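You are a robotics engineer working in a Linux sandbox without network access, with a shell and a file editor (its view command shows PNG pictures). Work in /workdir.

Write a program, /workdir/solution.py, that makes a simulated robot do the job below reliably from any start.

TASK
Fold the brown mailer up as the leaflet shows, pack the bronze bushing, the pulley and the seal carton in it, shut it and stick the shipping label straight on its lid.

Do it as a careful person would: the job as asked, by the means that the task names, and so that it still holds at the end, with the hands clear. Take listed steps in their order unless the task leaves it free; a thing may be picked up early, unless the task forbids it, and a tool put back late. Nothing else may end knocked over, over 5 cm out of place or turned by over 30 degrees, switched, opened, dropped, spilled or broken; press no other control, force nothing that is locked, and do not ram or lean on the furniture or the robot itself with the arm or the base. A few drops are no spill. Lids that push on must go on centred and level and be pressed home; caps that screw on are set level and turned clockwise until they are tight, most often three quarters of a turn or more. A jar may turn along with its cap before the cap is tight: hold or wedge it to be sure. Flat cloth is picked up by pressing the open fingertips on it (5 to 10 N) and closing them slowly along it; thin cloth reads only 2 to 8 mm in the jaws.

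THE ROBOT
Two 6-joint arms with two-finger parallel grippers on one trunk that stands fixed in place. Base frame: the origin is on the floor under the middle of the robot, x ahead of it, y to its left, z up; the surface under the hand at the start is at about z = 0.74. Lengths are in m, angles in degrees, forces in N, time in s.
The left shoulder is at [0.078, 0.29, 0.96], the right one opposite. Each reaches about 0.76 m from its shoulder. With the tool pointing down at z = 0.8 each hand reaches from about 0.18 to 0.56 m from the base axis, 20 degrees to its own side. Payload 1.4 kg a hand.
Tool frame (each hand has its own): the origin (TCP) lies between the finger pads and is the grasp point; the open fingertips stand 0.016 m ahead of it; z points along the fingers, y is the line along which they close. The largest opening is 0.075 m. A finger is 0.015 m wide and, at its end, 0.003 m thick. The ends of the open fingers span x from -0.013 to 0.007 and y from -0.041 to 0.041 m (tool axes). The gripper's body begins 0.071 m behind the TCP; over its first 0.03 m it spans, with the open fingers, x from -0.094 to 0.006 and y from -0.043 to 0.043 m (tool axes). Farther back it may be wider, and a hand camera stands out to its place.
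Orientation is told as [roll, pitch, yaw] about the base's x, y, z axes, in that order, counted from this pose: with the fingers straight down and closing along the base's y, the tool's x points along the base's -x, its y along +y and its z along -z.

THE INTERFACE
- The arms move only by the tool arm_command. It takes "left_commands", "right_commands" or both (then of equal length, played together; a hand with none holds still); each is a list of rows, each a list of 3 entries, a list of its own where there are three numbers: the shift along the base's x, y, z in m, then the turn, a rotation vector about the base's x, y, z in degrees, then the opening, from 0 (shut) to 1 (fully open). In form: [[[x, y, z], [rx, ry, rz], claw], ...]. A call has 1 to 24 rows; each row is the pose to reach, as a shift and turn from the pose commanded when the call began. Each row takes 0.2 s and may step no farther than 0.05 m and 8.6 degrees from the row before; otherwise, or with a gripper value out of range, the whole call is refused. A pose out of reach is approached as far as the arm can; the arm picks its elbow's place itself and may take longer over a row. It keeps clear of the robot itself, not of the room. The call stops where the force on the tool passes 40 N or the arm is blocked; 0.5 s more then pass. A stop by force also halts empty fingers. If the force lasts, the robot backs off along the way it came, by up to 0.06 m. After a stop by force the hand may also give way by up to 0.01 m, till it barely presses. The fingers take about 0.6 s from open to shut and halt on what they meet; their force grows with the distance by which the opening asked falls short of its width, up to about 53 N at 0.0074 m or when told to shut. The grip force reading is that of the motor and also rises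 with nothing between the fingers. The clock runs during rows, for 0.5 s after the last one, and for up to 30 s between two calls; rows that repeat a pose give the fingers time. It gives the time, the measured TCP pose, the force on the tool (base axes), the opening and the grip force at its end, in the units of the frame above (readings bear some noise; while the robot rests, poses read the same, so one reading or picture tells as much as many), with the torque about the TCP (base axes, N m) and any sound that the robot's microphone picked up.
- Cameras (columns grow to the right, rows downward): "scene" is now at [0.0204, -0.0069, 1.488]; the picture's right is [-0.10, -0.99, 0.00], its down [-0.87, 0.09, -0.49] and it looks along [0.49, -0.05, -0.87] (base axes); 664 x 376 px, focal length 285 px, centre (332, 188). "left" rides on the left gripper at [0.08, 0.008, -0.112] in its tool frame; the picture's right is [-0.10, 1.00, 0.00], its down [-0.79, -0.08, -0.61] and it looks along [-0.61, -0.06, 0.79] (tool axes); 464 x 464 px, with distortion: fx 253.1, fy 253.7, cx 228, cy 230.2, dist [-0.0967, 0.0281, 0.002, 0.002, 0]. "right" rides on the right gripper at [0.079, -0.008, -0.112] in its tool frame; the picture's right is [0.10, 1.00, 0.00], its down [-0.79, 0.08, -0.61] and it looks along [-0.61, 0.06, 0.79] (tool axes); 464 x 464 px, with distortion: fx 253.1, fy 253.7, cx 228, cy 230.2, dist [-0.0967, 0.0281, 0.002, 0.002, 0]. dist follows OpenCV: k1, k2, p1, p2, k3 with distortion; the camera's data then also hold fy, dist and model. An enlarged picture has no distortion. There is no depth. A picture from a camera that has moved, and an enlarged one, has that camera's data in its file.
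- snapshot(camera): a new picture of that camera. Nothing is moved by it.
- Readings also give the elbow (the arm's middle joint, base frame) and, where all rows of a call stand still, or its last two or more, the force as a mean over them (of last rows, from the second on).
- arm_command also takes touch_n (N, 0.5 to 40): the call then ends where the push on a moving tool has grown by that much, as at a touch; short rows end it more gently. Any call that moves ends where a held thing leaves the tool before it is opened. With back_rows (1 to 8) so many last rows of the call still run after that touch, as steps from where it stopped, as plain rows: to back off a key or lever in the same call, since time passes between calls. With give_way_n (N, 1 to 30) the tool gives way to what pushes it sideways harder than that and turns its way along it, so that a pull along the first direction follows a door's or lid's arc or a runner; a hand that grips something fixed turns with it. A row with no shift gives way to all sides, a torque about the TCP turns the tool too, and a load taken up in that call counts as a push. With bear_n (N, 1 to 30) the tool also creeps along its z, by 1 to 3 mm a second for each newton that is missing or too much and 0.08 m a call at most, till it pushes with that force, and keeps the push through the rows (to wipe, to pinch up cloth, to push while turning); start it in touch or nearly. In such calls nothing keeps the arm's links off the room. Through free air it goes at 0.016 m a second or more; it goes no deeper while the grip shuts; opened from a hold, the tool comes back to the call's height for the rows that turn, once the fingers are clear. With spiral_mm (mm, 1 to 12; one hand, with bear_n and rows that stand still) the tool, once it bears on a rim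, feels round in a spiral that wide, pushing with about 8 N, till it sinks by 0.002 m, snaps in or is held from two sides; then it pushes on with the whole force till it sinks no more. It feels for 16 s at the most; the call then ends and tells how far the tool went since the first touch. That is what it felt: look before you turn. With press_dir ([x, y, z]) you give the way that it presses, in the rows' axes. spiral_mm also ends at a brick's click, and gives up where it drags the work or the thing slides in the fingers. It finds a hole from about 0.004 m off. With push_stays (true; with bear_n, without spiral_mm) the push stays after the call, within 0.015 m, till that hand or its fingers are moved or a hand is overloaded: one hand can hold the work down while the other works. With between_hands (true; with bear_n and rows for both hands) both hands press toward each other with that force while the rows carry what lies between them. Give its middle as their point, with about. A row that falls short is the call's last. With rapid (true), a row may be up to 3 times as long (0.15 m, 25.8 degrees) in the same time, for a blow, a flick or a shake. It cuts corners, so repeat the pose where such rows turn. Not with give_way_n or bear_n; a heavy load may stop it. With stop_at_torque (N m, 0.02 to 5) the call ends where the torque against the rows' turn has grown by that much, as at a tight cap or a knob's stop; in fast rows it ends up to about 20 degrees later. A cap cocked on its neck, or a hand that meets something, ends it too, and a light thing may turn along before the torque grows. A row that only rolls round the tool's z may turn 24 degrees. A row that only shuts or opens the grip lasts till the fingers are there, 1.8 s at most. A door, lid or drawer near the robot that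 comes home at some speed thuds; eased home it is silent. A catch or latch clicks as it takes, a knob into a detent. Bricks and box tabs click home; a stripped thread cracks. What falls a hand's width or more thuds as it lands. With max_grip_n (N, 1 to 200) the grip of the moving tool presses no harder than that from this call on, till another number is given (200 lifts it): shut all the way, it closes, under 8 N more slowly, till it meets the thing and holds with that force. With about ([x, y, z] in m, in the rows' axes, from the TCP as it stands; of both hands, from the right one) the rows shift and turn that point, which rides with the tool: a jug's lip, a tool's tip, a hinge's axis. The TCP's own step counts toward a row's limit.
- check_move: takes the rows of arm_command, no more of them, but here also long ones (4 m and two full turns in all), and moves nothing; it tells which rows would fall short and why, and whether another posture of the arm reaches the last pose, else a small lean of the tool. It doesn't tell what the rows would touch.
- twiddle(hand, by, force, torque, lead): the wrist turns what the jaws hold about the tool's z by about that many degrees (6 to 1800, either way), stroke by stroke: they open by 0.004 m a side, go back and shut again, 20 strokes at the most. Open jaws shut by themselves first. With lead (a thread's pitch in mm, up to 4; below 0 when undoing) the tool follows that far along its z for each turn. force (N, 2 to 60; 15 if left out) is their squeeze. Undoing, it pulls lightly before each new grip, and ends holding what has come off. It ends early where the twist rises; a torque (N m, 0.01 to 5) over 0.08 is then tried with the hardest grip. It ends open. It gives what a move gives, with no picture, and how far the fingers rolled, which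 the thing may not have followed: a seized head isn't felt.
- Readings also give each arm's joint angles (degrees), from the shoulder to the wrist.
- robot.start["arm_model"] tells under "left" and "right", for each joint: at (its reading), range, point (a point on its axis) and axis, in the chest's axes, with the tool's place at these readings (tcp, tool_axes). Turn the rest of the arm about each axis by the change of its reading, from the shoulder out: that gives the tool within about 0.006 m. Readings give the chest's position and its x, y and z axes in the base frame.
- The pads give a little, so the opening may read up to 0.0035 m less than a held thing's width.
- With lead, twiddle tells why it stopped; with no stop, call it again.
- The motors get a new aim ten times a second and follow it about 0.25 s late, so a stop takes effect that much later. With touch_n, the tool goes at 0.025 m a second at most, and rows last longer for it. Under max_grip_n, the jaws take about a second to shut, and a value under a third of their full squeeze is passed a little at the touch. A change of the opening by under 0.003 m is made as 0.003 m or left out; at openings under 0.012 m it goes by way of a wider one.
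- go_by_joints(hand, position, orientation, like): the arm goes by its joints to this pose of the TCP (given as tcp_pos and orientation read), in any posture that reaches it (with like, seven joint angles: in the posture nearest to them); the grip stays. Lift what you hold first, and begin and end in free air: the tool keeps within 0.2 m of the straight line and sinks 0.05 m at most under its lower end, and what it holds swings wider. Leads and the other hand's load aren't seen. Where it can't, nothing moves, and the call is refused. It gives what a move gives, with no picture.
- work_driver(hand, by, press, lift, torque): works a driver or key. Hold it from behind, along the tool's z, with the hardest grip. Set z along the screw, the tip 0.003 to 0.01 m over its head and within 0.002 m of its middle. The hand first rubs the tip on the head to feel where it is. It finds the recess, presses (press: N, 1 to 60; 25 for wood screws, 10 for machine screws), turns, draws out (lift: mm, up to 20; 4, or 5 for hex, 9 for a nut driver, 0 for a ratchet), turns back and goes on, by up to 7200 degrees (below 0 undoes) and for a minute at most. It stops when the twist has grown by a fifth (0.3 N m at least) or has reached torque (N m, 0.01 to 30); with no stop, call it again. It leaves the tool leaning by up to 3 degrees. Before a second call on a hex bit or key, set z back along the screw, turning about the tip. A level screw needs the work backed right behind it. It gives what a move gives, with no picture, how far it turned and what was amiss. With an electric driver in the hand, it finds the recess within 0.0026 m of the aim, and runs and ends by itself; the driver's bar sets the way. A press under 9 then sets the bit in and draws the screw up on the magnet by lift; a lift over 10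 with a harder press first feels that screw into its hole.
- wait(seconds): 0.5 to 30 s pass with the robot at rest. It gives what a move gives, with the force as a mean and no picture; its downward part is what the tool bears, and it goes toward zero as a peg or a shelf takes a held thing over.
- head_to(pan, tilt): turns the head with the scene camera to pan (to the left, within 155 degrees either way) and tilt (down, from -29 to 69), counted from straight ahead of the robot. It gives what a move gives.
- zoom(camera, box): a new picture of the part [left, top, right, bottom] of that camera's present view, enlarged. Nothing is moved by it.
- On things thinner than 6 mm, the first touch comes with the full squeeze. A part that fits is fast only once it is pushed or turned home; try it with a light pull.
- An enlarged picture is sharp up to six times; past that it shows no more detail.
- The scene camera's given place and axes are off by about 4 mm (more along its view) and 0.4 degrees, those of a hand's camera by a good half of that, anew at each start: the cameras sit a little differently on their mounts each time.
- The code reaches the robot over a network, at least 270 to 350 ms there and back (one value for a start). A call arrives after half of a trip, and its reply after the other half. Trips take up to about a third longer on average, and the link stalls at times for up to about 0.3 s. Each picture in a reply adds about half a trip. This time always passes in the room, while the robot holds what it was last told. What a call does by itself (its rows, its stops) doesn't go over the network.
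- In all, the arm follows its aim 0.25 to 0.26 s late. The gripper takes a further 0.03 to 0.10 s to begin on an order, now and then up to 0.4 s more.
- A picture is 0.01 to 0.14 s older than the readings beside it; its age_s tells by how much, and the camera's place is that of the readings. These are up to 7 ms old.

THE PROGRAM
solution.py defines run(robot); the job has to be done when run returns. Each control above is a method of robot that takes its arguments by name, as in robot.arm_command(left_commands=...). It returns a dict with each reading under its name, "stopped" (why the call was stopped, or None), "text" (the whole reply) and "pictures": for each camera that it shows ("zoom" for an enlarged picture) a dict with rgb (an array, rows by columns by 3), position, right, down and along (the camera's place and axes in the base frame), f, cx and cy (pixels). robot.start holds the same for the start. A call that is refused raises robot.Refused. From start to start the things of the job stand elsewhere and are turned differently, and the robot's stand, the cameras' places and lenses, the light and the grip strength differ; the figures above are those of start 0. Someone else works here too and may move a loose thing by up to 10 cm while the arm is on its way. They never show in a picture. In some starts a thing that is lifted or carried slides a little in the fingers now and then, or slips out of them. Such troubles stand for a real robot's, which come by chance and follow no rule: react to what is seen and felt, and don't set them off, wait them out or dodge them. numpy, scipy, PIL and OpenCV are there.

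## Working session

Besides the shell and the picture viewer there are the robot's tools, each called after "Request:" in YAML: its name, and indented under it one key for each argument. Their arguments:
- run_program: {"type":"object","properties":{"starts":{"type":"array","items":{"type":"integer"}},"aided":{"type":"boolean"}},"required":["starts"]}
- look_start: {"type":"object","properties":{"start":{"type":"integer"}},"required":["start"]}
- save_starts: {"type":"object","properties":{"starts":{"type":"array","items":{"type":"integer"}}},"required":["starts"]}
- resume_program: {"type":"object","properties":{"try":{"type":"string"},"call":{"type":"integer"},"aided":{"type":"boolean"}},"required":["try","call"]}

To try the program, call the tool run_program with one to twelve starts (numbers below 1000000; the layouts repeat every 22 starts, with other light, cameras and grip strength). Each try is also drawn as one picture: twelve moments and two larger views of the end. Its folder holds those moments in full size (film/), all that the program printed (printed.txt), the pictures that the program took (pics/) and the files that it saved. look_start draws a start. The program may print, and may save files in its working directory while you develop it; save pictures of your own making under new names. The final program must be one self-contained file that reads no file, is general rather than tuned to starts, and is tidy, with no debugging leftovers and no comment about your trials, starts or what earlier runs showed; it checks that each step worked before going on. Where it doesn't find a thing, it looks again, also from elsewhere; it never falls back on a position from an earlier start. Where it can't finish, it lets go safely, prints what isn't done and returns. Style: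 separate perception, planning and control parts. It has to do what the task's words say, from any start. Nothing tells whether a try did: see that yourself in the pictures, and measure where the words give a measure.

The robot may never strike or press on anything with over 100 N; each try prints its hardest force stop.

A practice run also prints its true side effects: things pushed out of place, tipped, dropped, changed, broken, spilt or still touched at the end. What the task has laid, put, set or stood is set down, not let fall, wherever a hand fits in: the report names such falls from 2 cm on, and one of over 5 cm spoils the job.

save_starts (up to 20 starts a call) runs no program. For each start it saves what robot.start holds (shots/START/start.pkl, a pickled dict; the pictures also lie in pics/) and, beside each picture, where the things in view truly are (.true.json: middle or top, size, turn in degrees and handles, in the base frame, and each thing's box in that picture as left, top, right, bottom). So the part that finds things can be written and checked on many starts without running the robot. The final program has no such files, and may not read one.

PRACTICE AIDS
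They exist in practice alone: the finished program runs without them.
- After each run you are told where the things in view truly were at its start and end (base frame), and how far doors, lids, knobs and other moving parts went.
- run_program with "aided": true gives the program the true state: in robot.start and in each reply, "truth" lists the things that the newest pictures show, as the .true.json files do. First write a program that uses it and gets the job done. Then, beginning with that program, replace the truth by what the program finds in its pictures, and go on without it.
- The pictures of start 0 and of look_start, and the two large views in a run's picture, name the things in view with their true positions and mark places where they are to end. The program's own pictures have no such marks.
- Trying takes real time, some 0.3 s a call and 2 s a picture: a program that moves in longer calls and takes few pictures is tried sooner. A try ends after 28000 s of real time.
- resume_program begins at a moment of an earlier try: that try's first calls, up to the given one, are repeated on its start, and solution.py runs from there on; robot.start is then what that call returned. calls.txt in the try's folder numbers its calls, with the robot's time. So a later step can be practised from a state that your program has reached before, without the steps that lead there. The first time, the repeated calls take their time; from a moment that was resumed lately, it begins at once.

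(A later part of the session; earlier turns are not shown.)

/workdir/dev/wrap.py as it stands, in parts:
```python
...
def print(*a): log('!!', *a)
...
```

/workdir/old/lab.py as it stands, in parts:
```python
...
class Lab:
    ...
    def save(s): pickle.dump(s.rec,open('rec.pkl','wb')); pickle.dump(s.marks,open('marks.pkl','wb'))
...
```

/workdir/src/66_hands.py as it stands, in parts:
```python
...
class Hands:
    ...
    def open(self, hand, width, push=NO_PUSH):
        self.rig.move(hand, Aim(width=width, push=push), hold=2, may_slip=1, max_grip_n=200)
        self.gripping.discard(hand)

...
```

Request:
run_program:
  starts: [506,508,510,512,513,516,518,519,520,523,524,526]
  aided: false

```text
start 506: the program ran to its end; ended at 2231 s after 950 calls; force stops 1, the hardest at 40 N; side effects: none; picture: runs/124_start506/film.png
truly, at the start (base frame, m): brown mailer middle [0.463, -0.066, 0.741], turned -105.0 degrees; bronze bushing middle [0.603, 0.104, 0.749], turned 174.0 degrees; brown mailer inside top [0.467, -0.067, 0.743], turned -105.0 degrees; pulley middle [0.301, 0.223, 0.748], turned 62.0 degrees; seal carton middle [0.385, 0.219, 0.748], turned -57.0 degrees; shipping label middle [0.402, -0.423, 0.815], turned -96.0 degrees; brown mailer right front ear middle [0.355, -0.153, 0.741], turned to -0.0 degrees (shut 90.0, open 0.0); brown mailer right outer wall middle [0.43, -0.187, 0.741], turned to -0.0 degrees (shut 90.0, open 0.0); brown mailer right wall top middle [0.421, -0.22, 0.741], turned to -0.0 degrees (shut 90.0, open 0.0); brown mailer right inner wall middle [0.412, -0.253, 0.741], turned to -0.0 degrees (shut 90.0, open 0.0); brown mailer front wall middle [0.383, -0.044, 0.741], turned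 to 0.0 degrees (shut 90.0, open 0.0); brown mailer right back ear middle [0.512, -0.196, 0.741], turned to 0.0 degrees (shut 90.0, open 0.0); brown mailer left front ear middle [0.414, 0.064, 0.741], turned to -0.0 degrees (shut 90.0, open 0.0); brown mailer back wall middle [0.543, -0.088, 0.741], turned to -0.0 degrees (shut 90.0, open 0.0); brown mailer right lid wing middle [0.594, -0.21, 0.741], turned to 0.0 degrees (shut 90.0, open 0.0); label feeder middle [0.449, -0.428, 0.777], turned -96.0 degrees
truly, at the end (base frame, m): brown mailer middle [0.385, 0.029, 0.741], turned -97.0 degrees; bronze bushing middle [0.398, 0.082, 0.752], turned -145.0 degrees; shipping label middle [0.388, 0.009, 0.804], turned -97.0 degrees; label feeder middle [0.449, -0.428, 0.777], turned -96.0 degrees; brown mailer left wall top middle [0.395, 0.118, 0.805], turned to 82.4 degrees (shut 90.0, open 0.0); brown mailer left outer wall middle [0.396, 0.122, 0.773], turned to 89.6 degrees (shut 90.0, open 0.0)
truly, parts that move: brown mailer right front ear turns from 90 (shut) to 0 (open) degrees: -0 at the start, -78.1 to 172 on the way, 89.5 at the end; brown mailer right outer wall turns from 90 (shut) to 0 (open) degrees: -0 at the start, -0.1 to 90.6 on the way, 89.6 at the end; brown mailer right wall top turns from 90 (shut) to 0 (open) degrees: -0 at the start, -0.1 to 98.6 on the way, 82 at the end; brown mailer right inner wall turns from 90 (shut) to 0 (open) degrees: -0 at the start, -0 to 111 on the way, 97.3 at the end; brown mailer front wall turns from 90 (shut) to 0 (open) degrees: 0 at the start, 0 to 162.8 on the way, 89.3 at the end; brown mailer right back ear turns from 90 (shut) to 0 (open) degrees: 0 at the start, -69.2 to 169.9 on the way, 89.5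 at the end; brown mailer left front ear turns from 90 (shut) to 0 (open) degrees: -0 at the start, -78.1 to 172 on the way, 89.5 at the end; brown mailer back wall turns from 90 (shut) to 0 (open) degrees: -0 at the start, -0 to 158.3 on the way, 91.1 at the end
Trouble with setting the bronze bushing aside: the bronze bushing is not square in the grip
Trouble with the front wall: stopped in row 3 (left hand): the force on the tool passed its limit at 40 N (the readings are from after the stop); the commanded pose is now the measured one
The mailer is folded, packed, shut and labelled.

start 508: the program ran to its end; ended at 1949 s after 846 calls; force stops 0; side effects: none; picture: runs/124_start508/film.png
truly, at the start (base frame, m): brown mailer middle [0.478, 0.126, 0.741], turned -74.0 degrees; bronze bushing middle [0.454, 0.378, 0.749], turned 12.0 degrees; brown mailer inside top [0.482, 0.127, 0.743], turned -74.0 degrees; pulley middle [0.49, 0.513, 0.748], turned -51.0 degrees; seal carton middle [0.612, 0.481, 0.748], turned -83.0 degrees; brown mailer right front ear middle [0.431, -0.005, 0.741], turned to -0.0 degrees (shut 90.0, open 0.0); brown mailer front wall middle [0.399, 0.103, 0.741], turned to 0.0 degrees (shut 90.0, open 0.0); brown mailer right outer wall middle [0.513, 0.006, 0.741], turned to -0.0 degrees (shut 90.0, open 0.0); brown mailer right wall top middle [0.523, -0.028, 0.741], turned to -0.0 degrees (shut 90.0, open 0.0); brown mailer left front ear middle [0.368, 0.211, 0.741], turned to -0.0 degrees (shut 90.0, open 0.0); brown mailer right inner wall middle [0.532, -0.06, 0.741], turned to -0.0 degrees (shut 90.0, open 0.0); brown mailer left outer wall middle [0.443, 0.246, 0.741], turned to -0.0 degrees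 (shut 90.0, open 0.0); brown mailer right back ear middle [0.588, 0.04, 0.741], turned to 0.0 degrees (shut 90.0, open 0.0); brown mailer back wall middle [0.558, 0.149, 0.741], turned to -0.0 degrees (shut 90.0, open 0.0); brown mailer left wall top middle [0.434, 0.279, 0.741], turned to -0.0 degrees (shut 90.0, open 0.0); brown mailer left inner wall middle [0.424, 0.312, 0.741], turned to -0.0 degrees (shut 90.0, open 0.0)
truly, at the end (base frame, m): brown mailer middle [0.428, 0.03, 0.741], turned -91.0 degrees; bronze bushing middle [0.438, 0.085, 0.752], turned 11.0 degrees; shipping label middle [0.43, 0.006, 0.804], turned -91.0 degrees; brown mailer left wall top middle [0.429, 0.121, 0.805], turned to 80.2 degrees (shut 90.0, open 0.0)
truly, parts that move: brown mailer right front ear turns from 90 (shut) to 0 (open) degrees: -0 at the start, -71.7 to 172 on the way, 89.5 at the end; brown mailer front wall turns from 90 (shut) to 0 (open) degrees: 0 at the start, 0 to 160.7 on the way, 89.3 at the end; brown mailer right outer wall turns from 90 (shut) to 0 (open) degrees: -0 at the start, -0.1 to 90.6 on the way, 89.6 at the end; brown mailer right wall top turns from 90 (shut) to 0 (open) degrees: -0 at the start, -2.7 to 81.9 on the way, 80.3 at the end; brown mailer left front ear turns from 90 (shut) to 0 (open) degrees: -0 at the start, -70.3 to 172 on the way, 89.5 at the end; brown mailer right inner wall turns from 90 (shut) to 0 (open) degrees: -0 at the start, -0.2 to 111.6 on the way, 98.9 at the end; brown mailer left outer wall turns from 90 (shut) to 0 (open) degrees: -0 at the start, -0.1 to 90.6 on the way, 89.6 at the end; brown mailer right back ear turns from 90 (shut) to 0 (open) degrees: 0 at the start, -34.3 to 172 on the way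, 89.5 at the end
The mailer is folded, packed, shut and labelled.

start 510: the program ran to its end; ended at 2355 s after 986 calls; force stops 0; side effects: none; picture: runs/124_start510/film.png
truly, at the start (base frame, m): brown mailer middle [0.361, 0.098, 0.741], turned -127.0 degrees; bronze bushing middle [0.416, 0.391, 0.749], turned 8.0 degrees; brown mailer inside top [0.364, 0.095, 0.743], turned -127.0 degrees; pulley middle [0.605, 0.334, 0.748], turned 37.0 degrees; seal carton middle [0.317, 0.54, 0.748], turned 86.0 degrees; shipping label middle [0.507, -0.196, 0.815], turned -69.0 degrees; brown mailer right outer wall middle [0.286, -0.003, 0.741], turned to -0.0 degrees (shut 90.0, open 0.0); brown mailer right wall top middle [0.265, -0.031, 0.741], turned to -0.0 degrees (shut 90.0, open 0.0); brown mailer right front ear middle [0.228, 0.056, 0.741], turned to -0.0 degrees (shut 90.0, open 0.0); brown mailer right inner wall middle [0.245, -0.058, 0.741], turned to -0.0 degrees (shut 90.0, open 0.0); brown mailer right back ear middle [0.359, -0.041, 0.741], turned to 0.0 degrees (shut 90.0, open 0.0); brown mailer front wall middle [0.294, 0.147, 0.741], turned to 0.0 degrees (shut 90.0, open 0.0); brown mailer back wall middle [0.427, 0.048, 0.741], turned to -0.0 degrees (shut 90.0, open 0.0); brown mailer right lid wing middle [0.429, -0.085, 0.741], turned to 0.0 degrees (shut 90.0, open 0.0); brown mailer left front ear middle [0.363, 0.236, 0.741], turned to -0.0 degrees (shut 90.0, open 0.0); brown mailer lid middle [0.492, -0.001, 0.741], turned to -0.0 degrees (shut 90.0, open 0.0)
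truly, at the end (base frame, m): brown mailer middle [0.405, 0.028, 0.741], turned -92.0 degrees; bronze bushing middle [0.412, 0.08, 0.752], turned 12.0 degrees; shipping label middle [0.41, 0.009, 0.804], turned -95.0 degrees; brown mailer left wall top middle [0.409, 0.118, 0.805], turned to 80.1 degrees (shut 90.0, open 0.0)
truly, parts that move: brown mailer right outer wall turns from 90 (shut) to 0 (open) degrees: -0 at the start, -0.1 to 90.6 on the way, 89.6 at the end; brown mailer right wall top turns from 90 (shut) to 0 (open) degrees: -0 at the start, -0 to 98.5 on the way, 81.3 at the end; brown mailer right front ear turns from 90 (shut) to 0 (open) degrees: -0 at the start, -77.9 to 172 on the way, 89.5 at the end; brown mailer right inner wall turns from 90 (shut) to 0 (open) degrees: -0 at the start, -0.3 to 110.5 on the way, 98 at the end; brown mailer right back ear turns from 90 (shut) to 0 (open) degrees: 0 at the start, -66.4 to 172 on the way, 89.5 at the end; brown mailer front wall turns from 90 (shut) to 0 (open) degrees: 0 at the start, 0 to 162.7 on the way, 89.2 at the end; brown mailer back wall turns from 90 (shut) to 0 (open) degrees: -0 at the start, -0.5 to 157.5 on the way, 91.2 at the end; brown mailer right lid wing turns from 90 (shut) to 0 (open) degrees: 0 at the start, 0 to 172 on the way, 93.8 at the end
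Trouble with setting the bronze bushing aside: the bronze bushing may have been moved
The mailer is folded, packed, shut and labelled.

start 512: the program ran to its end; ended at 2198 s after 946 calls; force stops 0; side effects: none; picture: runs/124_start512/film.png
truly, at the start (base frame, m): brown mailer middle [0.545, 0.021, 0.741], turned 80.0 degrees; bronze bushing middle [0.336, 0.26, 0.749], turned -6.0 degrees; brown mailer inside top [0.541, 0.022, 0.743], turned 80.0 degrees; pulley middle [0.624, 0.361, 0.748], turned 3.0 degrees; seal carton middle [0.437, 0.252, 0.748], turned 59.0 degrees; shipping label middle [0.448, -0.389, 0.815], turned -59.0 degrees; brown mailer left lid wing middle [0.365, -0.054, 0.741], turned to 0.0 degrees (shut 90.0, open 0.0); brown mailer right lid wing middle [0.401, 0.153, 0.741], turned to 0.0 degrees (shut 90.0, open 0.0); brown mailer left back ear middle [0.446, -0.076, 0.741], turned to 0.0 degrees (shut 90.0, open 0.0); brown mailer tuck flap middle [0.307, 0.063, 0.741], turned to -0.0 degrees (shut 90.0, open 0.0); brown mailer lid middle [0.383, 0.049, 0.741], turned to -0.0 degrees (shut 90.0, open 0.0); brown mailer right back ear middle [0.484, 0.146, 0.741], turned to 0.0 degrees (shut 90.0, open 0.0); brown mailer back wall middle [0.463, 0.036, 0.741], turned to -0.0 degrees (shut 90.0, open 0.0); brown mailer left wall top middle [0.518, -0.136, 0.741], turned to -0.0 degrees (shut 90.0, open 0.0); brown mailer left inner wall middle [0.512, -0.17, 0.741], turned to -0.0 degrees (shut 90.0, open 0.0); brown mailer left outer wall middle [0.524, -0.102, 0.741], turned to -0.0 degrees (shut 90.0, open 0.0)
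truly, at the end (base frame, m): brown mailer middle [0.415, 0.032, 0.741], turned -75.0 degrees; bronze bushing middle [0.412, 0.086, 0.752], turned 41.0 degrees; shipping label middle [0.423, 0.007, 0.804], turned -76.0 degrees; label feeder middle [0.489, -0.365, 0.777], turned -59.0 degrees; brown mailer left wall top middle [0.392, 0.119, 0.805], turned to 81.4 degrees (shut 90.0, open 0.0); brown mailer left outer wall middle [0.391, 0.123, 0.773], turned to 89.6 degrees (shut 90.0, open 0.0); brown mailer left front ear middle [0.363, 0.112, 0.772], turned to 89.5 degrees (shut 90.0, open 0.0)
truly, parts that move: brown mailer left lid wing turns from 90 (shut) to 0 (open) degrees: 0 at the start, 0 to 172 on the way, 93.5 at the end; brown mailer right lid wing turns from 90 (shut) to 0 (open) degrees: 0 at the start, 0 to 172 on the way, 93.5 at the end; brown mailer left back ear turns from 90 (shut) to 0 (open) degrees: 0 at the start, -63.7 to 171.3 on the way, 89.5 at the end; brown mailer tuck flap turns from 90 (shut) to 0 (open) degrees: -0 at the start, -0 to 136.7 on the way, 88.1 at the end; brown mailer lid turns from 90 (shut) to 0 (open) degrees: -0 at the start, -66.5 to 91.5 on the way, 91.5 at the end; brown mailer right back ear turns from 90 (shut) to 0 (open) degrees: 0 at the start, -38.1 to 172 on the way, 89.5 at the end; brown mailer back wall turns from 90 (shut) to 0 (open) degrees: -0 at the start, -0 to 157.9 on the way, 91.1 at the end; brown mailer left wall top turns from 90 (shut) to 0 (open) degrees: -0 at the start, -0.7 to 98.7 on the way, 81.4 at the end
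Trouble with packing the pulley: the pulley is not square in the grip
The mailer is folded, packed, shut and labelled.

start 513: the program ran to its end; ended at 2172 s after 903 calls; force stops 0; side effects: none; picture: runs/124_start513/film.png
truly, at the start (base frame, m): brown mailer middle [0.376, -0.055, 0.742], turned -75.0 degrees; bronze bushing middle [0.508, 0.3, 0.749], turned -97.0 degrees; brown mailer inside top [0.38, -0.054, 0.743], turned -75.0 degrees; pulley middle [0.475, 0.395, 0.748], turned 72.0 degrees; seal carton middle [0.588, 0.158, 0.748], turned 143.0 degrees; shipping label middle [0.365, -0.341, 0.815], turned -98.0 degrees; brown mailer front wall middle [0.296, -0.077, 0.742], turned to -0.0 degrees (shut 90.0, open 0.0); brown mailer right front ear middle [0.326, -0.185, 0.742], turned to -0.0 degrees (shut 90.0, open 0.0); brown mailer right outer wall middle [0.408, -0.176, 0.742], turned to 0.0 degrees (shut 90.0, open 0.0); brown mailer left front ear middle [0.268, 0.032, 0.742], turned to -0.0 degrees (shut 90.0, open 0.0); brown mailer right wall top middle [0.417, -0.21, 0.742], turned to -0.0 degrees (shut 90.0, open 0.0); brown mailer back wall middle [0.456, -0.034, 0.741], turned to 0.0 degrees (shut 90.0, open 0.0); brown mailer left outer wall middle [0.344, 0.065, 0.742], turned to -0.0 degrees (shut 90.0, open 0.0); brown mailer right back ear middle [0.484, -0.143, 0.741], turned to 0.0 degrees (shut 90.0, open 0.0); brown mailer right inner wall middle [0.426, -0.243, 0.742], turned to -0.0 degrees (shut 90.0, open 0.0); brown mailer left wall top middle [0.335, 0.099, 0.742], turned to 0.0 degrees (shut 90.0, open 0.0)
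truly, at the end (base frame, m): brown mailer middle [0.401, 0.034, 0.741], turned -94.0 degrees; bronze bushing middle [0.408, 0.084, 0.752], turned -93.0 degrees; shipping label middle [0.404, 0.013, 0.804], turned -95.0 degrees; label feeder middle [0.412, -0.348, 0.777], turned -98.0 degrees; brown mailer left wall top middle [0.407, 0.124, 0.805], turned to 80.3 degrees (shut 90.0, open 0.0); brown mailer left outer wall middle [0.407, 0.128, 0.773], turned to 89.6 degrees (shut 90.0, open 0.0)
truly, parts that move: brown mailer front wall turns from 90 (shut) to 0 (open) degrees: -0 at the start, -0 to 162.9 on the way, 89.2 at the end; brown mailer right front ear turns from 90 (shut) to 0 (open) degrees: -0 at the start, -78.5 to 172 on the way, 89.5 at the end; brown mailer right outer wall turns from 90 (shut) to 0 (open) degrees: 0 at the start, -0.1 to 90.6 on the way, 89.6 at the end; brown mailer left front ear turns from 90 (shut) to 0 (open) degrees: -0 at the start, -78.5 to 172 on the way, 89.5 at the end; brown mailer right wall top turns from 90 (shut) to 0 (open) degrees: -0 at the start, -1.1 to 98.1 on the way, 82.8 at the end; brown mailer back wall turns from 90 (shut) to 0 (open) degrees: 0 at the start, 0 to 158.2 on the way, 91.2 at the end; brown mailer left outer wall turns from 90 (shut) to 0 (open) degrees: -0 at the start, -0.1 to 90.6 on the way, 89.6 at the end; brown mailer right back ear turns from 90 (shut) to 0 (open) degrees: 0 at the start, -68.9 to 172 on the way, 89.5 at the end
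The mailer is folded, packed, shut and labelled.

start 516: the program ran to its end; ended at 2201 s after 927 calls; force stops 2, the hardest at 40 N; side effects: none; picture: runs/124_start516/film.png
truly, at the start (base frame, m): brown mailer middle [0.492, 0.094, 0.741], turned -76.0 degrees; bronze bushing middle [0.465, 0.484, 0.749], turned 74.0 degrees; brown mailer inside top [0.496, 0.095, 0.743], turned -76.0 degrees; pulley middle [0.456, 0.389, 0.748], turned -90.0 degrees; seal carton middle [0.572, 0.316, 0.748], turned 110.0 degrees; brown mailer right front ear middle [0.441, -0.036, 0.741], turned to -0.0 degrees (shut 90.0, open 0.0); brown mailer front wall middle [0.412, 0.073, 0.741], turned to 0.0 degrees (shut 90.0, open 0.0); brown mailer left front ear middle [0.385, 0.182, 0.741], turned to -0.0 degrees (shut 90.0, open 0.0); brown mailer right outer wall middle [0.523, -0.028, 0.741], turned to -0.0 degrees (shut 90.0, open 0.0); brown mailer right wall top middle [0.532, -0.061, 0.741], turned to -0.0 degrees (shut 90.0, open 0.0); brown mailer right inner wall middle [0.54, -0.094, 0.741], turned to -0.0 degrees (shut 90.0, open 0.0); brown mailer left outer wall middle [0.461, 0.215, 0.741], turned to -0.0 degrees (shut 90.0, open 0.0); brown mailer left wall top middle [0.453, 0.248, 0.741], turned to -0.0 degrees (shut 90.0, open 0.0); brown mailer right back ear middle [0.599, 0.005, 0.741], turned to 0.0 degrees (shut 90.0, open 0.0); brown mailer back wall middle [0.573, 0.114, 0.741], turned to -0.0 degrees (shut 90.0, open 0.0); brown mailer left inner wall middle [0.444, 0.281, 0.741], turned to -0.0 degrees (shut 90.0, open 0.0)
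truly, at the end (base frame, m): brown mailer middle [0.402, 0.031, 0.741], turned -94.0 degrees; bronze bushing middle [0.429, 0.08, 0.752], turned 48.0 degrees; shipping label middle [0.401, 0.006, 0.804], turned -94.0 degrees; brown mailer left wall top middle [0.409, 0.121, 0.805], turned to 80.0 degrees (shut 90.0, open 0.0)
truly, parts that move: brown mailer right front ear turns from 90 (shut) to 0 (open) degrees: -0 at the start, -78.6 to 172 on the way, 89.5 at the end; brown mailer front wall turns from 90 (shut) to 0 (open) degrees: 0 at the start, 0 to 162.9 on the way, 89.3 at the end; brown mailer left front ear turns from 90 (shut) to 0 (open) degrees: -0 at the start, -78.6 to 172 on the way, 89.5 at the end; brown mailer right outer wall turns from 90 (shut) to 0 (open) degrees: -0 at the start, -0.1 to 90.6 on the way, 89.6 at the end; brown mailer right wall top turns from 90 (shut) to 0 (open) degrees: -0 at the start, -0 to 98.5 on the way, 81.4 at the end; brown mailer right inner wall turns from 90 (shut) to 0 (open) degrees: -0 at the start, -0 to 104 on the way, 97.9 at the end; brown mailer left outer wall turns from 90 (shut) to 0 (open) degrees: -0 at the start, -0.1 to 90.6 on the way, 89.6 at the end; brown mailer left wall top turns from 90 (shut) to 0 (open) degrees: -0 at the start, -0.3 to 98.7 on the way, 80 at the end
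Trouble with dragging the blank: stopped in row 9 (left hand): the force on the tool passed its limit at 40 N (the readings are from after the stop); the commanded pose is now the measured one
Trouble with the right back ear: the right hand is held up
Trouble with the right side wall: stopped in row 4 (left hand): the force on the tool passed its limit at 40 N (the readings are from after the stop); the commanded pose is now the measured one
The mailer is folded, packed, shut and labelled.

start 518: the program ran to its end; ended at 1408 s after 567 calls; force stops 0; side effects: none; picture: runs/124_start518/film.png
truly, at the start (base frame, m): brown mailer middle [0.36, -0.035, 0.741], turned 145.0 degrees; bronze bushing middle [0.378, 0.181, 0.749], turned 32.0 degrees; brown mailer inside top [0.357, -0.039, 0.743], turned 145.0 degrees; pulley middle [0.43, 0.25, 0.748], turned -78.0 degrees; seal carton middle [0.493, 0.11, 0.748], turned 172.0 degrees; shipping label middle [0.379, -0.43, 0.815], turned -58.0 degrees; brown mailer back wall middle [0.312, -0.103, 0.741], turned to -0.0 degrees (shut 90.0, open 0.0); brown mailer lid middle [0.265, -0.17, 0.741], turned to -0.0 degrees (shut 90.0, open 0.0); brown mailer left back ear middle [0.405, -0.167, 0.741], turned to 0.0 degrees (shut 90.0, open 0.0); brown mailer right back ear middle [0.221, -0.037, 0.741], turned to 0.0 degrees (shut 90.0, open 0.0); brown mailer left lid wing middle [0.351, -0.23, 0.741], turned to 0.0 degrees (shut 90.0, open 0.0); brown mailer right lid wing middle [0.179, -0.109, 0.741], turned to 0.0 degrees (shut 90.0, open 0.0); brown mailer left outer wall middle [0.462, -0.107, 0.741], turned to -0.0 degrees (shut 90.0, open 0.0); brown mailer right outer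 wall middle [0.257, 0.036, 0.741], turned to -0.0 degrees (shut 90.0, open 0.0); brown mailer tuck flap middle [0.221, -0.234, 0.741], turned to -0.0 degrees (shut 90.0, open 0.0); brown mailer front wall middle [0.407, 0.032, 0.741], turned to 0.0 degrees (shut 90.0, open 0.0)
truly, at the end (base frame, m): brown mailer middle [0.393, 0.137, 0.741], turned -87.0 degrees; bronze bushing middle [0.399, 0.531, 0.749], turned 80.0 degrees; brown mailer inside top [0.397, 0.137, 0.743], turned -87.0 degrees; pulley middle [0.313, 0.53, 0.748], turned -26.0 degrees; seal carton middle [0.492, 0.503, 0.748], turned 52.0 degrees; shipping label middle [0.379, -0.43, 0.815], turned -58.0 degrees; label feeder middle [0.42, -0.404, 0.777], turned -58.0 degrees; brown mailer left inner wall middle [0.384, 0.331, 0.742], turned to 0.0 degrees (shut 90.0, open 0.0); brown mailer left wall top middle [0.386, 0.297, 0.742], turned to 0.3 degrees (shut 90.0, open 0.0); brown mailer left front ear middle [0.354, 0.228, 0.775], turned to 83.4 degrees (shut 90.0, open 0.0); brown mailer left outer wall middle [0.387, 0.262, 0.742], turned to 0.0 degrees (shut 90.0, open 0.0); brown mailer left lid wing middle [0.49, 0.247, 0.841], turned to -0.2 degrees (shut 90.0, open 0.0); brown mailer left back ear middle [0.429, 0.226, 0.777], turned to 96.8 degrees (shut 90.0, open 0.0); brown mailer front wall middle [0.335, 0.135, 0.772], turned to 78.7 degrees (shut 90.0, open 0.0)
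truly, parts that move: brown mailer back wall turns from 90 (shut) to 0 (open) degrees: -0 at the start, -0 to 158.5 on the way, 70.4 at the end; brown mailer lid turns from 90 (shut) to 0 (open) degrees: -0 at the start, -40.1 to 25.5 on the way, -16.7 at the end; brown mailer left back ear turns from 90 (shut) to 0 (open) degrees: 0 at the start, -69.9 to 172 on the way, 96.8 at the end; brown mailer right back ear turns from 90 (shut) to 0 (open) degrees: 0 at the start, -69.9 to 172 on the way, 97.1 at the end; brown mailer left lid wing turns from 90 (shut) to 0 (open) degrees: 0 at the start, -0.2 to 0.3 on the way, -0.2 at the end; brown mailer right lid wing turns from 90 (shut) to 0 (open) degrees: 0 at the start, 0 to 0.1 on the way, 0.1 at the end; brown mailer left outer wall turns from 90 (shut) to 0 (open) degrees: -0 at the start, -0 to 2.5 on the way, 0 at the end; brown mailer right outer wall turns from 90 (shut) to 0 (open) degrees: -0 at the start, -0 to 0.1 on the way, 0 at the end
Trouble with setting the bronze bushing aside: the bronze bushing is not square in the grip
Trouble with dragging the blank: the left hand cannot reach [0.529 0.142 0.743]
Stopped: the mailer does not look as it should. Not done: folding the ears, rolling the side walls, folding the tuck flap and the wings, packing the parts, shutting the lid, sticking the label on.

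start 519: the program ran to its end; ended at 2196 s after 950 calls; force stops 1, the hardest at 40 N; side effects: none; picture: runs/124_start519/film.png
truly, at the start (base frame, m): brown mailer middle [0.472, -0.017, 0.741], turned -102.0 degrees; bronze bushing middle [0.622, 0.334, 0.749], turned 112.0 degrees; brown mailer inside top [0.476, -0.018, 0.743], turned -102.0 degrees; pulley middle [0.439, 0.241, 0.748], turned 146.0 degrees; seal carton middle [0.596, 0.231, 0.748], turned -82.0 degrees; shipping label middle [0.499, -0.423, 0.815], turned -94.0 degrees; label feeder middle [0.547, -0.427, 0.777], turned -94.0 degrees; brown mailer right inner wall middle [0.43, -0.206, 0.741], turned to -0.0 degrees (shut 90.0, open 0.0); brown mailer right wall top middle [0.438, -0.173, 0.741], turned to -0.0 degrees (shut 90.0, open 0.0); brown mailer right outer wall middle [0.445, -0.139, 0.741], turned to -0.0 degrees (shut 90.0, open 0.0)
truly, at the end (base frame, m): brown mailer middle [0.4, 0.03, 0.741], turned -93.0 degrees; bronze bushing middle [0.408, 0.08, 0.752], turned 86.0 degrees; shipping label middle [0.406, 0.01, 0.804], turned -93.0 degrees; label feeder middle [0.547, -0.427, 0.777], turned -94.0 degrees; brown mailer left wall top middle [0.404, 0.121, 0.805], turned to 81.6 degrees (shut 90.0, open 0.0); brown mailer left outer wall middle [0.405, 0.124, 0.773], turned to 89.6 degrees (shut 90.0, open 0.0)
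truly, parts that move: brown mailer right inner wall turns from 90 (shut) to 0 (open) degrees: -0 at the start, -0 to 111.3 on the way, 97.5 at the end; brown mailer right wall top turns from 90 (shut) to 0 (open) degrees: -0 at the start, -0 to 98.5 on the way, 81.8 at the end; brown mailer right outer wall turns from 90 (shut) to 0 (open) degrees: -0 at the start, -0.1 to 90.6 on the way, 89.6 at the end; brown mailer left front ear turns from 90 (shut) to 0 (open) degrees: -0 at the start, -68.6 to 172 on the way, 89.5 at the end; brown mailer left inner wall turns from 90 (shut) to 0 (open) degrees: -0 at the start, -0.1 to 110 on the way, 97.7 at the end; brown mailer left wall top turns from 90 (shut) to 0 (open) degrees: -0 at the start, -0 to 98.3 on the way, 81.6 at the end; brown mailer left outer wall turns from 90 (shut) to 0 (open) degrees: -0 at the start, -0.1 to 90.6 on the way, 89.6 at the end; brown mailer front wall turns from 90 (shut) to 0 (open) degrees: 0 at the start, 0 to 160.1 on the way, 89.3 at the end
Trouble with dragging the blank: stopped in row 9 (left hand): the force on the tool passed its limit at 40 N (the readings are from after the stop); the commanded pose is now the measured one
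Trouble with packing the bronze bushing: stopped in row 5 (left hand): the held thing left the tool; the commanded pose is now the measured one
The mailer is folded, packed, shut and labelled.

start 520: the program ran to its end; ended at 2136 s after 936 calls; force stops 0; side effects: none; picture: runs/124_start520/film.png
truly, at the start (base frame, m): brown mailer middle [0.425, -0.04, 0.741], turned -87.0 degrees; bronze bushing middle [0.616, 0.253, 0.749], turned 130.0 degrees; brown mailer inside top [0.429, -0.04, 0.743], turned -87.0 degrees; pulley middle [0.391, 0.333, 0.748], turned -80.0 degrees; seal carton middle [0.477, 0.256, 0.748], turned 62.0 degrees; shipping label middle [0.513, -0.358, 0.815], turned -93.0 degrees; brown mailer front wall middle [0.342, -0.045, 0.741], turned to 0.0 degrees (shut 90.0, open 0.0); brown mailer right front ear middle [0.349, -0.157, 0.741], turned to -0.0 degrees (shut 90.0, open 0.0); brown mailer right outer wall middle [0.431, -0.165, 0.741], turned to -0.0 degrees (shut 90.0, open 0.0); brown mailer left front ear middle [0.337, 0.068, 0.741], turned to -0.0 degrees (shut 90.0, open 0.0); brown mailer right wall top middle [0.433, -0.2, 0.741], turned to -0.0 degrees (shut 90.0, open 0.0); brown mailer right inner wall middle [0.435, -0.234, 0.741], turned to -0.0 degrees (shut 90.0, open 0.0); brown mailer left outer wall middle [0.418, 0.085, 0.741], turned to -0.0 degrees (shut 90.0, open 0.0); brown mailer back wall middle [0.508, -0.036, 0.741], turned to -0.0 degrees (shut 90.0, open 0.0); brown mailer right back ear middle [0.512, -0.148, 0.741], turned to 0.0 degrees (shut 90.0, open 0.0); brown mailer left wall top middle [0.416, 0.12, 0.741], turned to -0.0 degrees (shut 90.0, open 0.0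)
truly, at the end (base frame, m): brown mailer middle [0.405, 0.029, 0.741], turned -89.0 degrees; bronze bushing middle [0.401, 0.085, 0.752], turned 135.0 degrees; shipping label middle [0.413, 0.005, 0.804], turned -91.0 degrees; label feeder middle [0.561, -0.361, 0.777], turned -93.0 degrees; brown mailer left wall top middle [0.404, 0.119, 0.805], turned to 83.6 degrees (shut 90.0, open 0.0)
truly, parts that move: brown mailer front wall turns from 90 (shut) to 0 (open) degrees: 0 at the start, 0 to 163.1 on the way, 89.3 at the end; brown mailer right front ear turns from 90 (shut) to 0 (open) degrees: -0 at the start, -78.8 to 172 on the way, 89.5 at the end; brown mailer right outer wall turns from 90 (shut) to 0 (open) degrees: -0 at the start, -0.7 to 90.6 on the way, 89.6 at the end; brown mailer left front ear turns from 90 (shut) to 0 (open) degrees: -0 at the start, -78.8 to 172 on the way, 89.5 at the end; brown mailer right wall top turns from 90 (shut) to 0 (open) degrees: -0 at the start, -3.3 to 97.9 on the way, 79.7 at the end; brown mailer right inner wall turns from 90 (shut) to 0 (open) degrees: -0 at the start, -0.1 to 111.2 on the way, 99.5 at the end; brown mailer left outer wall turns from 90 (shut) to 0 (open) degrees: -0 at the start, -0.1 to 90.6 on the way, 89.6 at the end; brown mailer back wall turns from 90 (shut) to 0 (open) degrees: -0 at the start, -0 to 159.8 on the way, 91.1 at the end
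Trouble with setting the bronze bushing aside: the bronze bushing is not square in the grip
The mailer is folded, packed, shut and labelled.

start 523: the program ran to its end; ended at 2196 s after 941 calls; force stops 0; side effects: none; picture: runs/124_start523/film.png
truly, at the start (base frame, m): brown mailer middle [0.355, 0.072, 0.741], turned -90.0 degrees; bronze bushing middle [0.327, 0.325, 0.749], turned 34.0 degrees; brown mailer inside top [0.359, 0.072, 0.743], turned -90.0 degrees; pulley middle [0.62, 0.294, 0.748], turned -5.0 degrees; seal carton middle [0.551, 0.303, 0.748], turned -72.0 degrees; shipping label middle [0.571, -0.268, 0.815], turned -58.0 degrees; brown mailer right front ear middle [0.273, -0.041, 0.741], turned to -0.0 degrees (shut 90.0, open 0.0); brown mailer right outer wall middle [0.355, -0.053, 0.741], turned to -0.0 degrees (shut 90.0, open 0.0); brown mailer front wall middle [0.272, 0.071, 0.741], turned to -0.0 degrees (shut 90.0, open 0.0); brown mailer right wall top middle [0.355, -0.088, 0.741], turned to -0.0 degrees (shut 90.0, open 0.0); brown mailer right inner wall middle [0.355, -0.122, 0.741], turned to -0.0 degrees (shut 90.0, open 0.0); brown mailer left inner wall middle [0.354, 0.265, 0.741], turned to -0.0 degrees (shut 90.0, open 0.0); brown mailer left wall top middle [0.354, 0.232, 0.741], turned to -0.0 degrees (shut 90.0, open 0.0); brown mailer right back ear middle [0.436, -0.041, 0.741], turned to 0.0 degrees (shut 90.0, open 0.0); brown mailer left front ear middle [0.273, 0.184, 0.741], turned to -0.0 degrees (shut 90.0, open 0.0); brown mailer left outer wall middle [0.354, 0.197, 0.741], turned to -0.0 degrees (shut 90.0, open 0.0)
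truly, at the end (base frame, m): brown mailer middle [0.402, 0.033, 0.741], turned -87.0 degrees; bronze bushing middle [0.416, 0.087, 0.752], turned 59.0 degrees; shipping label middle [0.41, 0.016, 0.804], turned -88.0 degrees; brown mailer left wall top middle [0.398, 0.123, 0.805], turned to 80.9 degrees (shut 90.0, open 0.0); brown mailer left outer wall middle [0.397, 0.127, 0.773], turned to 89.6 degrees (shut 90.0, open 0.0); brown mailer left inner wall middle [0.398, 0.12, 0.775], turned to 98.3 degrees (shut 90.0, open 0.0)
truly, parts that move: brown mailer right front ear turns from 90 (shut) to 0 (open) degrees: -0 at the start, -78.8 to 172 on the way, 89.5 at the end; brown mailer right outer wall turns from 90 (shut) to 0 (open) degrees: -0 at the start, -0.1 to 90.6 on the way, 89.6 at the end; brown mailer front wall turns from 90 (shut) to 0 (open) degrees: -0 at the start, -0 to 163.3 on the way, 89.3 at the end; brown mailer right wall top turns from 90 (shut) to 0 (open) degrees: -0 at the start, -1.6 to 98.3 on the way, 80.6 at the end; brown mailer right inner wall turns from 90 (shut) to 0 (open) degrees: -0 at the start, -0.1 to 110 on the way, 98.7 at the end; brown mailer left inner wall turns from 90 (shut) to 0 (open) degrees: -0 at the start, -0.1 to 110.5 on the way, 98.3 at the end; brown mailer left wall top turns from 90 (shut) to 0 (open) degrees: -0 at the start, -0.7 to 98.7 on the way, 80.9 at the end; brown mailer right back ear turns from 90 (shut) to 0 (open) degrees: 0 at the start, -74.3 to 172 on the way, 89.5 at the end
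Trouble with setting the pulley aside: the pulley is not square in the grip
The mailer is folded, packed, shut and labelled.

start 524: the program ran to its end; ended at 646 s after 283 calls; force stops 1, the hardest at 43 N; side effects: none; picture: runs/124_start524/film.png
truly, at the start (base frame, m): brown mailer middle [0.447, 0.017, 0.741], turned -79.0 degrees; bronze bushing middle [0.427, 0.408, 0.749], turned 124.0 degrees; brown mailer inside top [0.451, 0.018, 0.743], turned -79.0 degrees; pulley middle [0.53, 0.365, 0.748], turned 5.0 degrees; seal carton middle [0.561, 0.281, 0.748], turned -6.0 degrees; shipping label middle [0.589, -0.223, 0.815], turned -109.0 degrees; brown mailer right inner wall middle [0.485, -0.173, 0.741], turned to -0.0 degrees (shut 90.0, open 0.0); brown mailer right front ear middle [0.389, -0.109, 0.741], turned to -0.0 degrees (shut 90.0, open 0.0); brown mailer right wall top middle [0.478, -0.14, 0.741], turned to -0.0 degrees (shut 90.0, open 0.0); brown mailer right outer wall middle [0.471, -0.106, 0.741], turned to -0.0 degrees (shut 90.0, open 0.0); label feeder middle [0.634, -0.239, 0.777], turned -109.0 degrees
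truly, at the end (base frame, m): brown mailer middle [0.35, 0.007, 0.091], turned -130.0 degrees; bronze bushing middle [0.364, 0.532, 0.749], turned 142.0 degrees; brown mailer inside top [0.347, 0.009, 0.093], turned -130.0 degrees; pulley middle [0.53, 0.365, 0.748], turned 5.0 degrees; seal carton middle [0.426, 0.593, 0.748], turned 17.0 degrees; shipping label middle [0.589, -0.223, 0.815], turned -109.0 degrees
truly, parts that move: brown mailer right inner wall turns from 90 (shut) to 0 (open) degrees: -0 at the start, -0 to 0.2 on the way, 0.2 at the end; brown mailer right front ear turns from 90 (shut) to 0 (open) degrees: -0 at the start, -1.7 to 1.3 on the way, -1.5 at the end; brown mailer right wall top turns from 90 (shut) to 0 (open) degrees: -0 at the start, -0 to 0.4 on the way, 0.3 at the end; brown mailer right outer wall turns from 90 (shut) to 0 (open) degrees: -0 at the start, -1.2 to 0.5 on the way, -1.2 at the end; brown mailer left inner wall turns from 90 (shut) to 0 (open) degrees: -0 at the start, -0.1 to -0 on the way, -0 at the end; brown mailer left wall top turns from 90 (shut) to 0 (open) degrees: -0 at the start, -0.1 to -0 on the way, -0 at the end; brown mailer left front ear turns from 90 (shut) to 0 (open) degrees: -0 at the start, -0 to -0 on the way, -0 at the end; brown mailer left outer wall turns from 90 (shut) to 0 (open) degrees: -0 at the start, -1 to 0.1 on the way, -0.1 at the end
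Trouble with the back wall: stopped in row 4 (left hand): the force on the tool passed its limit at 43 N (the readings are from after the stop); the commanded pose is now the measured one
Trouble with the back wall: left hand out of reach, approached as far as the arm can: row 1 (row 1: the arm would meet the robot's body; short by 0.019 m and 4.0 degrees)
Trouble with the front wall: the right hand finds no way to [-0.011  0.007  0.747]
Trouble with the front wall: the right hand finds no way to [-0.011  0.007  0.747]
Trouble with the front wall: the right hand finds no way to [-0.011  0.007  0.747]
Trouble with the front wall: the right hand finds no way to [-0.011  0.007  0.747]
Trouble with the front wall: the right hand finds no way to [-0.011  0.007  0.747]
Stopped: the front wall did not come right. Not done: folding the front and back walls, folding the ears, rolling the side walls, folding the tuck flap and the wings, packing the parts, shutting the lid, sticking the label on.

start 526: the program ran to its end; ended at 2046 s after 892 calls; force stops 0; side effects: none; picture: runs/124_start526/film.png
truly, at the start (base frame, m): brown mailer middle [0.454, -0.016, 0.741], turned -51.0 degrees; bronze bushing middle [0.544, 0.217, 0.749], turned 82.0 degrees; brown mailer inside top [0.457, -0.014, 0.743], turned -51.0 degrees; pulley middle [0.547, 0.333, 0.748], turned -159.0 degrees; seal carton middle [0.429, 0.252, 0.748], turned 4.0 degrees; shipping label middle [0.477, -0.384, 0.815], turned -94.0 degrees; label feeder middle [0.524, -0.387, 0.777], turned -94.0 degrees; brown mailer right front ear middle [0.46, -0.155, 0.741], turned to -0.0 degrees (shut 90.0, open 0.0); brown mailer left inner wall middle [0.332, 0.135, 0.741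], turned to -0.0 degrees (shut 90.0, open 0.0)
truly, at the end (base frame, m): brown mailer middle [0.394, 0.03, 0.741], turned -90.0 degrees; bronze bushing middle [0.405, 0.082, 0.752], turned 117.0 degrees; shipping label middle [0.399, 0.008, 0.804], turned -91.0 degrees; label feeder middle [0.524, -0.387, 0.777], turned -94.0 degrees; brown mailer left wall top middle [0.395, 0.12, 0.805], turned to 80.8 degrees (shut 90.0, open 0.0); brown mailer left outer wall middle [0.395, 0.124, 0.773], turned to 89.6 degrees (shut 90.0, open 0.0)
truly, parts that move: brown mailer right front ear turns from 90 (shut) to 0 (open) degrees: -0 at the start, -78.5 to 172 on the way, 89.5 at the end; brown mailer left inner wall turns from 90 (shut) to 0 (open) degrees: -0 at the start, -0.2 to 108.3 on the way, 98.5 at the end; brown mailer left wall top turns from 90 (shut) to 0 (open) degrees: -0 at the start, -0.7 to 98.7 on the way, 80.8 at the end; brown mailer left back ear turns from 90 (shut) to 0 (open) degrees: 0 at the start, -65 to 172 on the way, 89.5 at the end; brown mailer left outer wall turns from 90 (shut) to 0 (open) degrees: -0 at the start, -0.1 to 90.6 on the way, 89.6 at the end; brown mailer left lid wing turns from 90 (shut) to 0 (open) degrees: 0 at the start, 0 to 172 on the way, 94.4 at the end; brown mailer left front ear turns from 90 (shut) to 0 (open) degrees: -0 at the start, -78.5 to 172 on the way, 89.5 at the end; brown mailer back wall turns from 90 (shut) to 0 (open) degrees: -0 at the start, -0 to 158.3 on the way, 91.2 at the end
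The mailer is folded, packed, shut and labelled.
```

```bash
cd /workdir && cp -r src old/src_124 && cp solution.py old/final_124.py; for s in 518 524; do ls runs/124_start$s/pics | grep png | sort -n | tail -22 | tr '\n' ' '; echo; done; grep -n -v "arm_command$" runs/124_start524/calls.txt | tail -42 | cut -d: -f2 | tr '\n' ';'
```

```text
520_zoom.png 521_zoom.png 524_zoom.png 527_zoom.png 540_zoom.png 541_zoom.png 542_zoom.png 544_zoom.png 548_zoom.png 567_zoom.png 568_zoom.png 569_zoom.png 572_zoom.png 575_zoom.png 587_zoom.png 588_zoom.png 589_zoom.png 591_zoom.png 594_zoom.png 618_zoom.png 619_zoom.png 620_zoom.png 
228_zoom.png 229_zoom.png 231_zoom.png 235_zoom.png 267_zoom.png 268_zoom.png 269_zoom.png 278_zoom.png 279_zoom.png 280_zoom.png 287_zoom.png 288_zoom.png 289_zoom.png 297_zoom.png 298_zoom.png 299_zoom.png 306_zoom.png 307_zoom.png 308_zoom.png 316_zoom.png 317_zoom.png 318_zoom.png 
229 540.0 s zoom;230 542.8 s zoom;231 545.5 s zoom;234 554.0 s wait;235 555.1 s go_by_joints;237 558.0 s wait;238 559.1 s go_by_joints;239 559.5 s zoom;240 562.5 s zoom;241 565.6 s zoom;243 571.4 s wait;244 572.5 s go_by_joints;246 575.5 s wait;247 576.6 s go_by_joints;248 577.0 s zoom;249 579.9 s zoom;250 583.0 s zoom;252 588.4 s wait;253 589.5 s go_by_joints;255 592.3 s wait;256 593.5 s go_by_joints;257 593.8 s zoom;258 597.5 s zoom;259 600.2 s zoom;261 605.6 s wait;262 606.7 s go_by_joints;264 609.6 s wait;265 610.6 s go_by_joints;266 611.1 s zoom;267 614.0 s zoom;268 616.7 s zoom;270 622.1 s wait;271 623.2 s go_by_joints;273 626.1 s wait;274 627.2 s go_by_joints;275 627.5 s zoom;276 631.3 s zoom;277 634.9 s zoom;279 640.3 s wait;280 641.4 s go_by_joints;282 644.2 s wait;283 645.4 s go_by_joints;
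```

View /workdir/runs/124_start524/film.png

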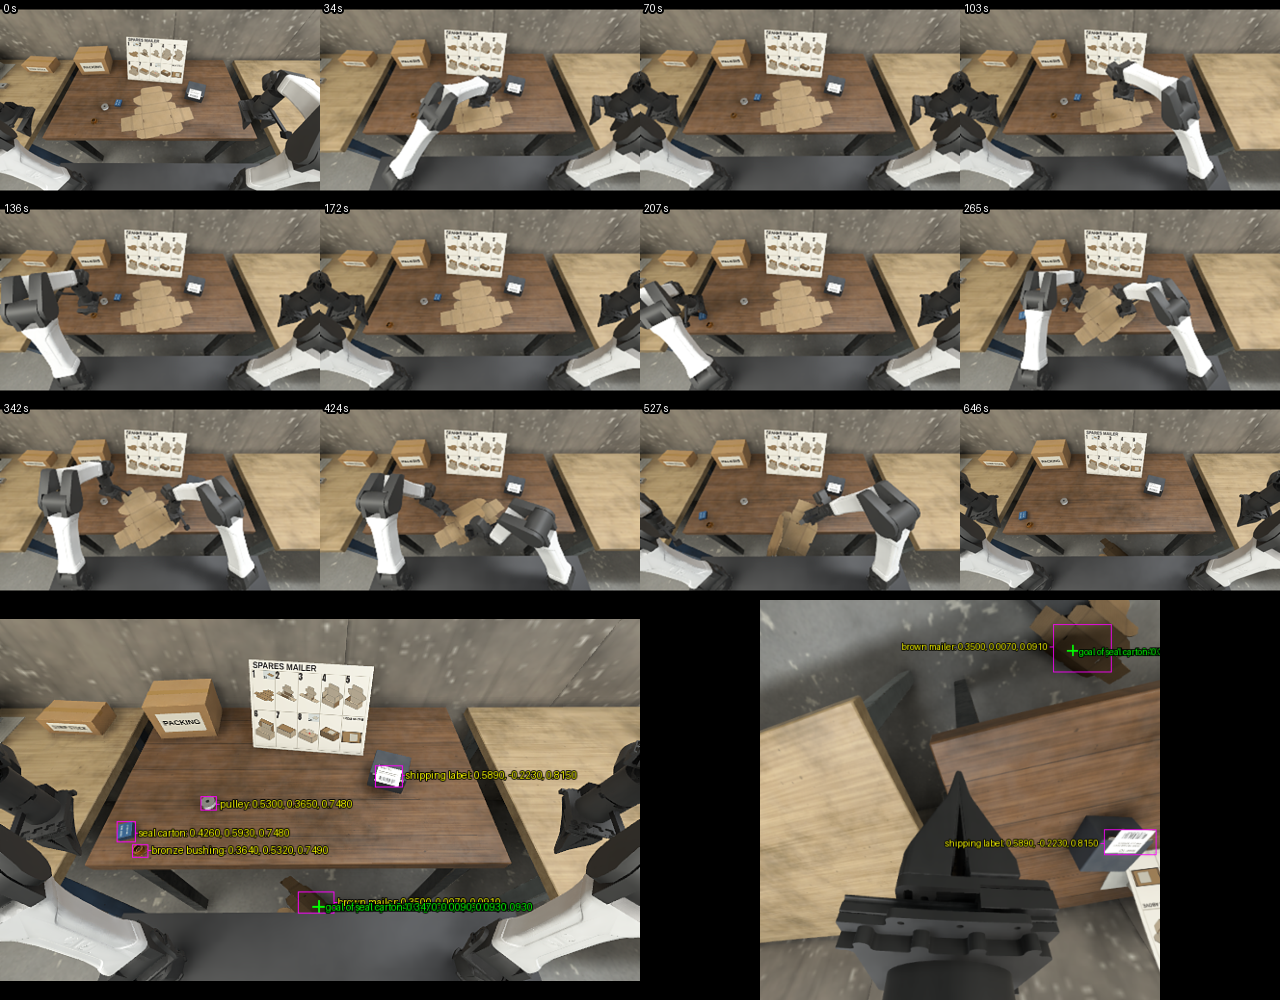

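```bash
cd /workdir && cat > dev/pm.py <<'E'
"pm.py RUN_startN FROM TO [cols W]: montage of the program's pictures"
import sys,glob,os
from PIL import Image,ImageDraw
d=glob.glob('/workdir/runs/%s*'%sys.argv[1])[0]; a,b=map(int,sys.argv[2:4]); C=int(sys.argv[4]) if len(sys.argv)>4 else 3; W=int(sys.argv[5]) if len(sys.argv)>5 else 520
n=lambda f:int(os.path.basename(f).split('_')[0])
fs=[f for f in sorted(glob.glob(d+'/pics/*.png'),key=n) if a<=n(f)<=b]; H=W*376//664
m=Image.new('RGB',(W*C,H*((len(fs)+C-1)//C)))
for k,f in enumerate(fs):
    im=Image.open(f).convert('RGB'); im.thumbnail((W,H)); ImageDraw.Draw(im).text((3,3),str(n(f)),fill='yellow'); m.paste(im,(k%C*W,k//C*H))
m.save('/workdir/tmp/a.png'); print([n(f) for f in fs])
E
python3 dev/pm.py 124_start524 175 267; grep -v "arm_command$" runs/124_start524/calls.txt | awk '$1>150 && $1<231' | tr '\n' ';'
```

```text
[181, 183, 193, 195, 198, 227, 228, 229, 231, 235, 267]
151 351.6 s zoom;153 357.0 s zoom;161 382.9 s zoom;163 390.9 s zoom;166 395.7 s zoom;187 441.7 s wait;188 442.8 s go_by_joints;190 449.6 s wait;191 450.7 s go_by_joints;192 451.1 s zoom;193 454.6 s zoom;194 457.8 s zoom;196 467.6 s zoom;199 473.0 s zoom;214 507.3 s wait;216 511.4 s wait;224 530.7 s wait;225 531.8 s go_by_joints;227 538.6 s wait;228 539.6 s go_by_joints;229 540.0 s zoom;230 542.8 s zoom;
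```

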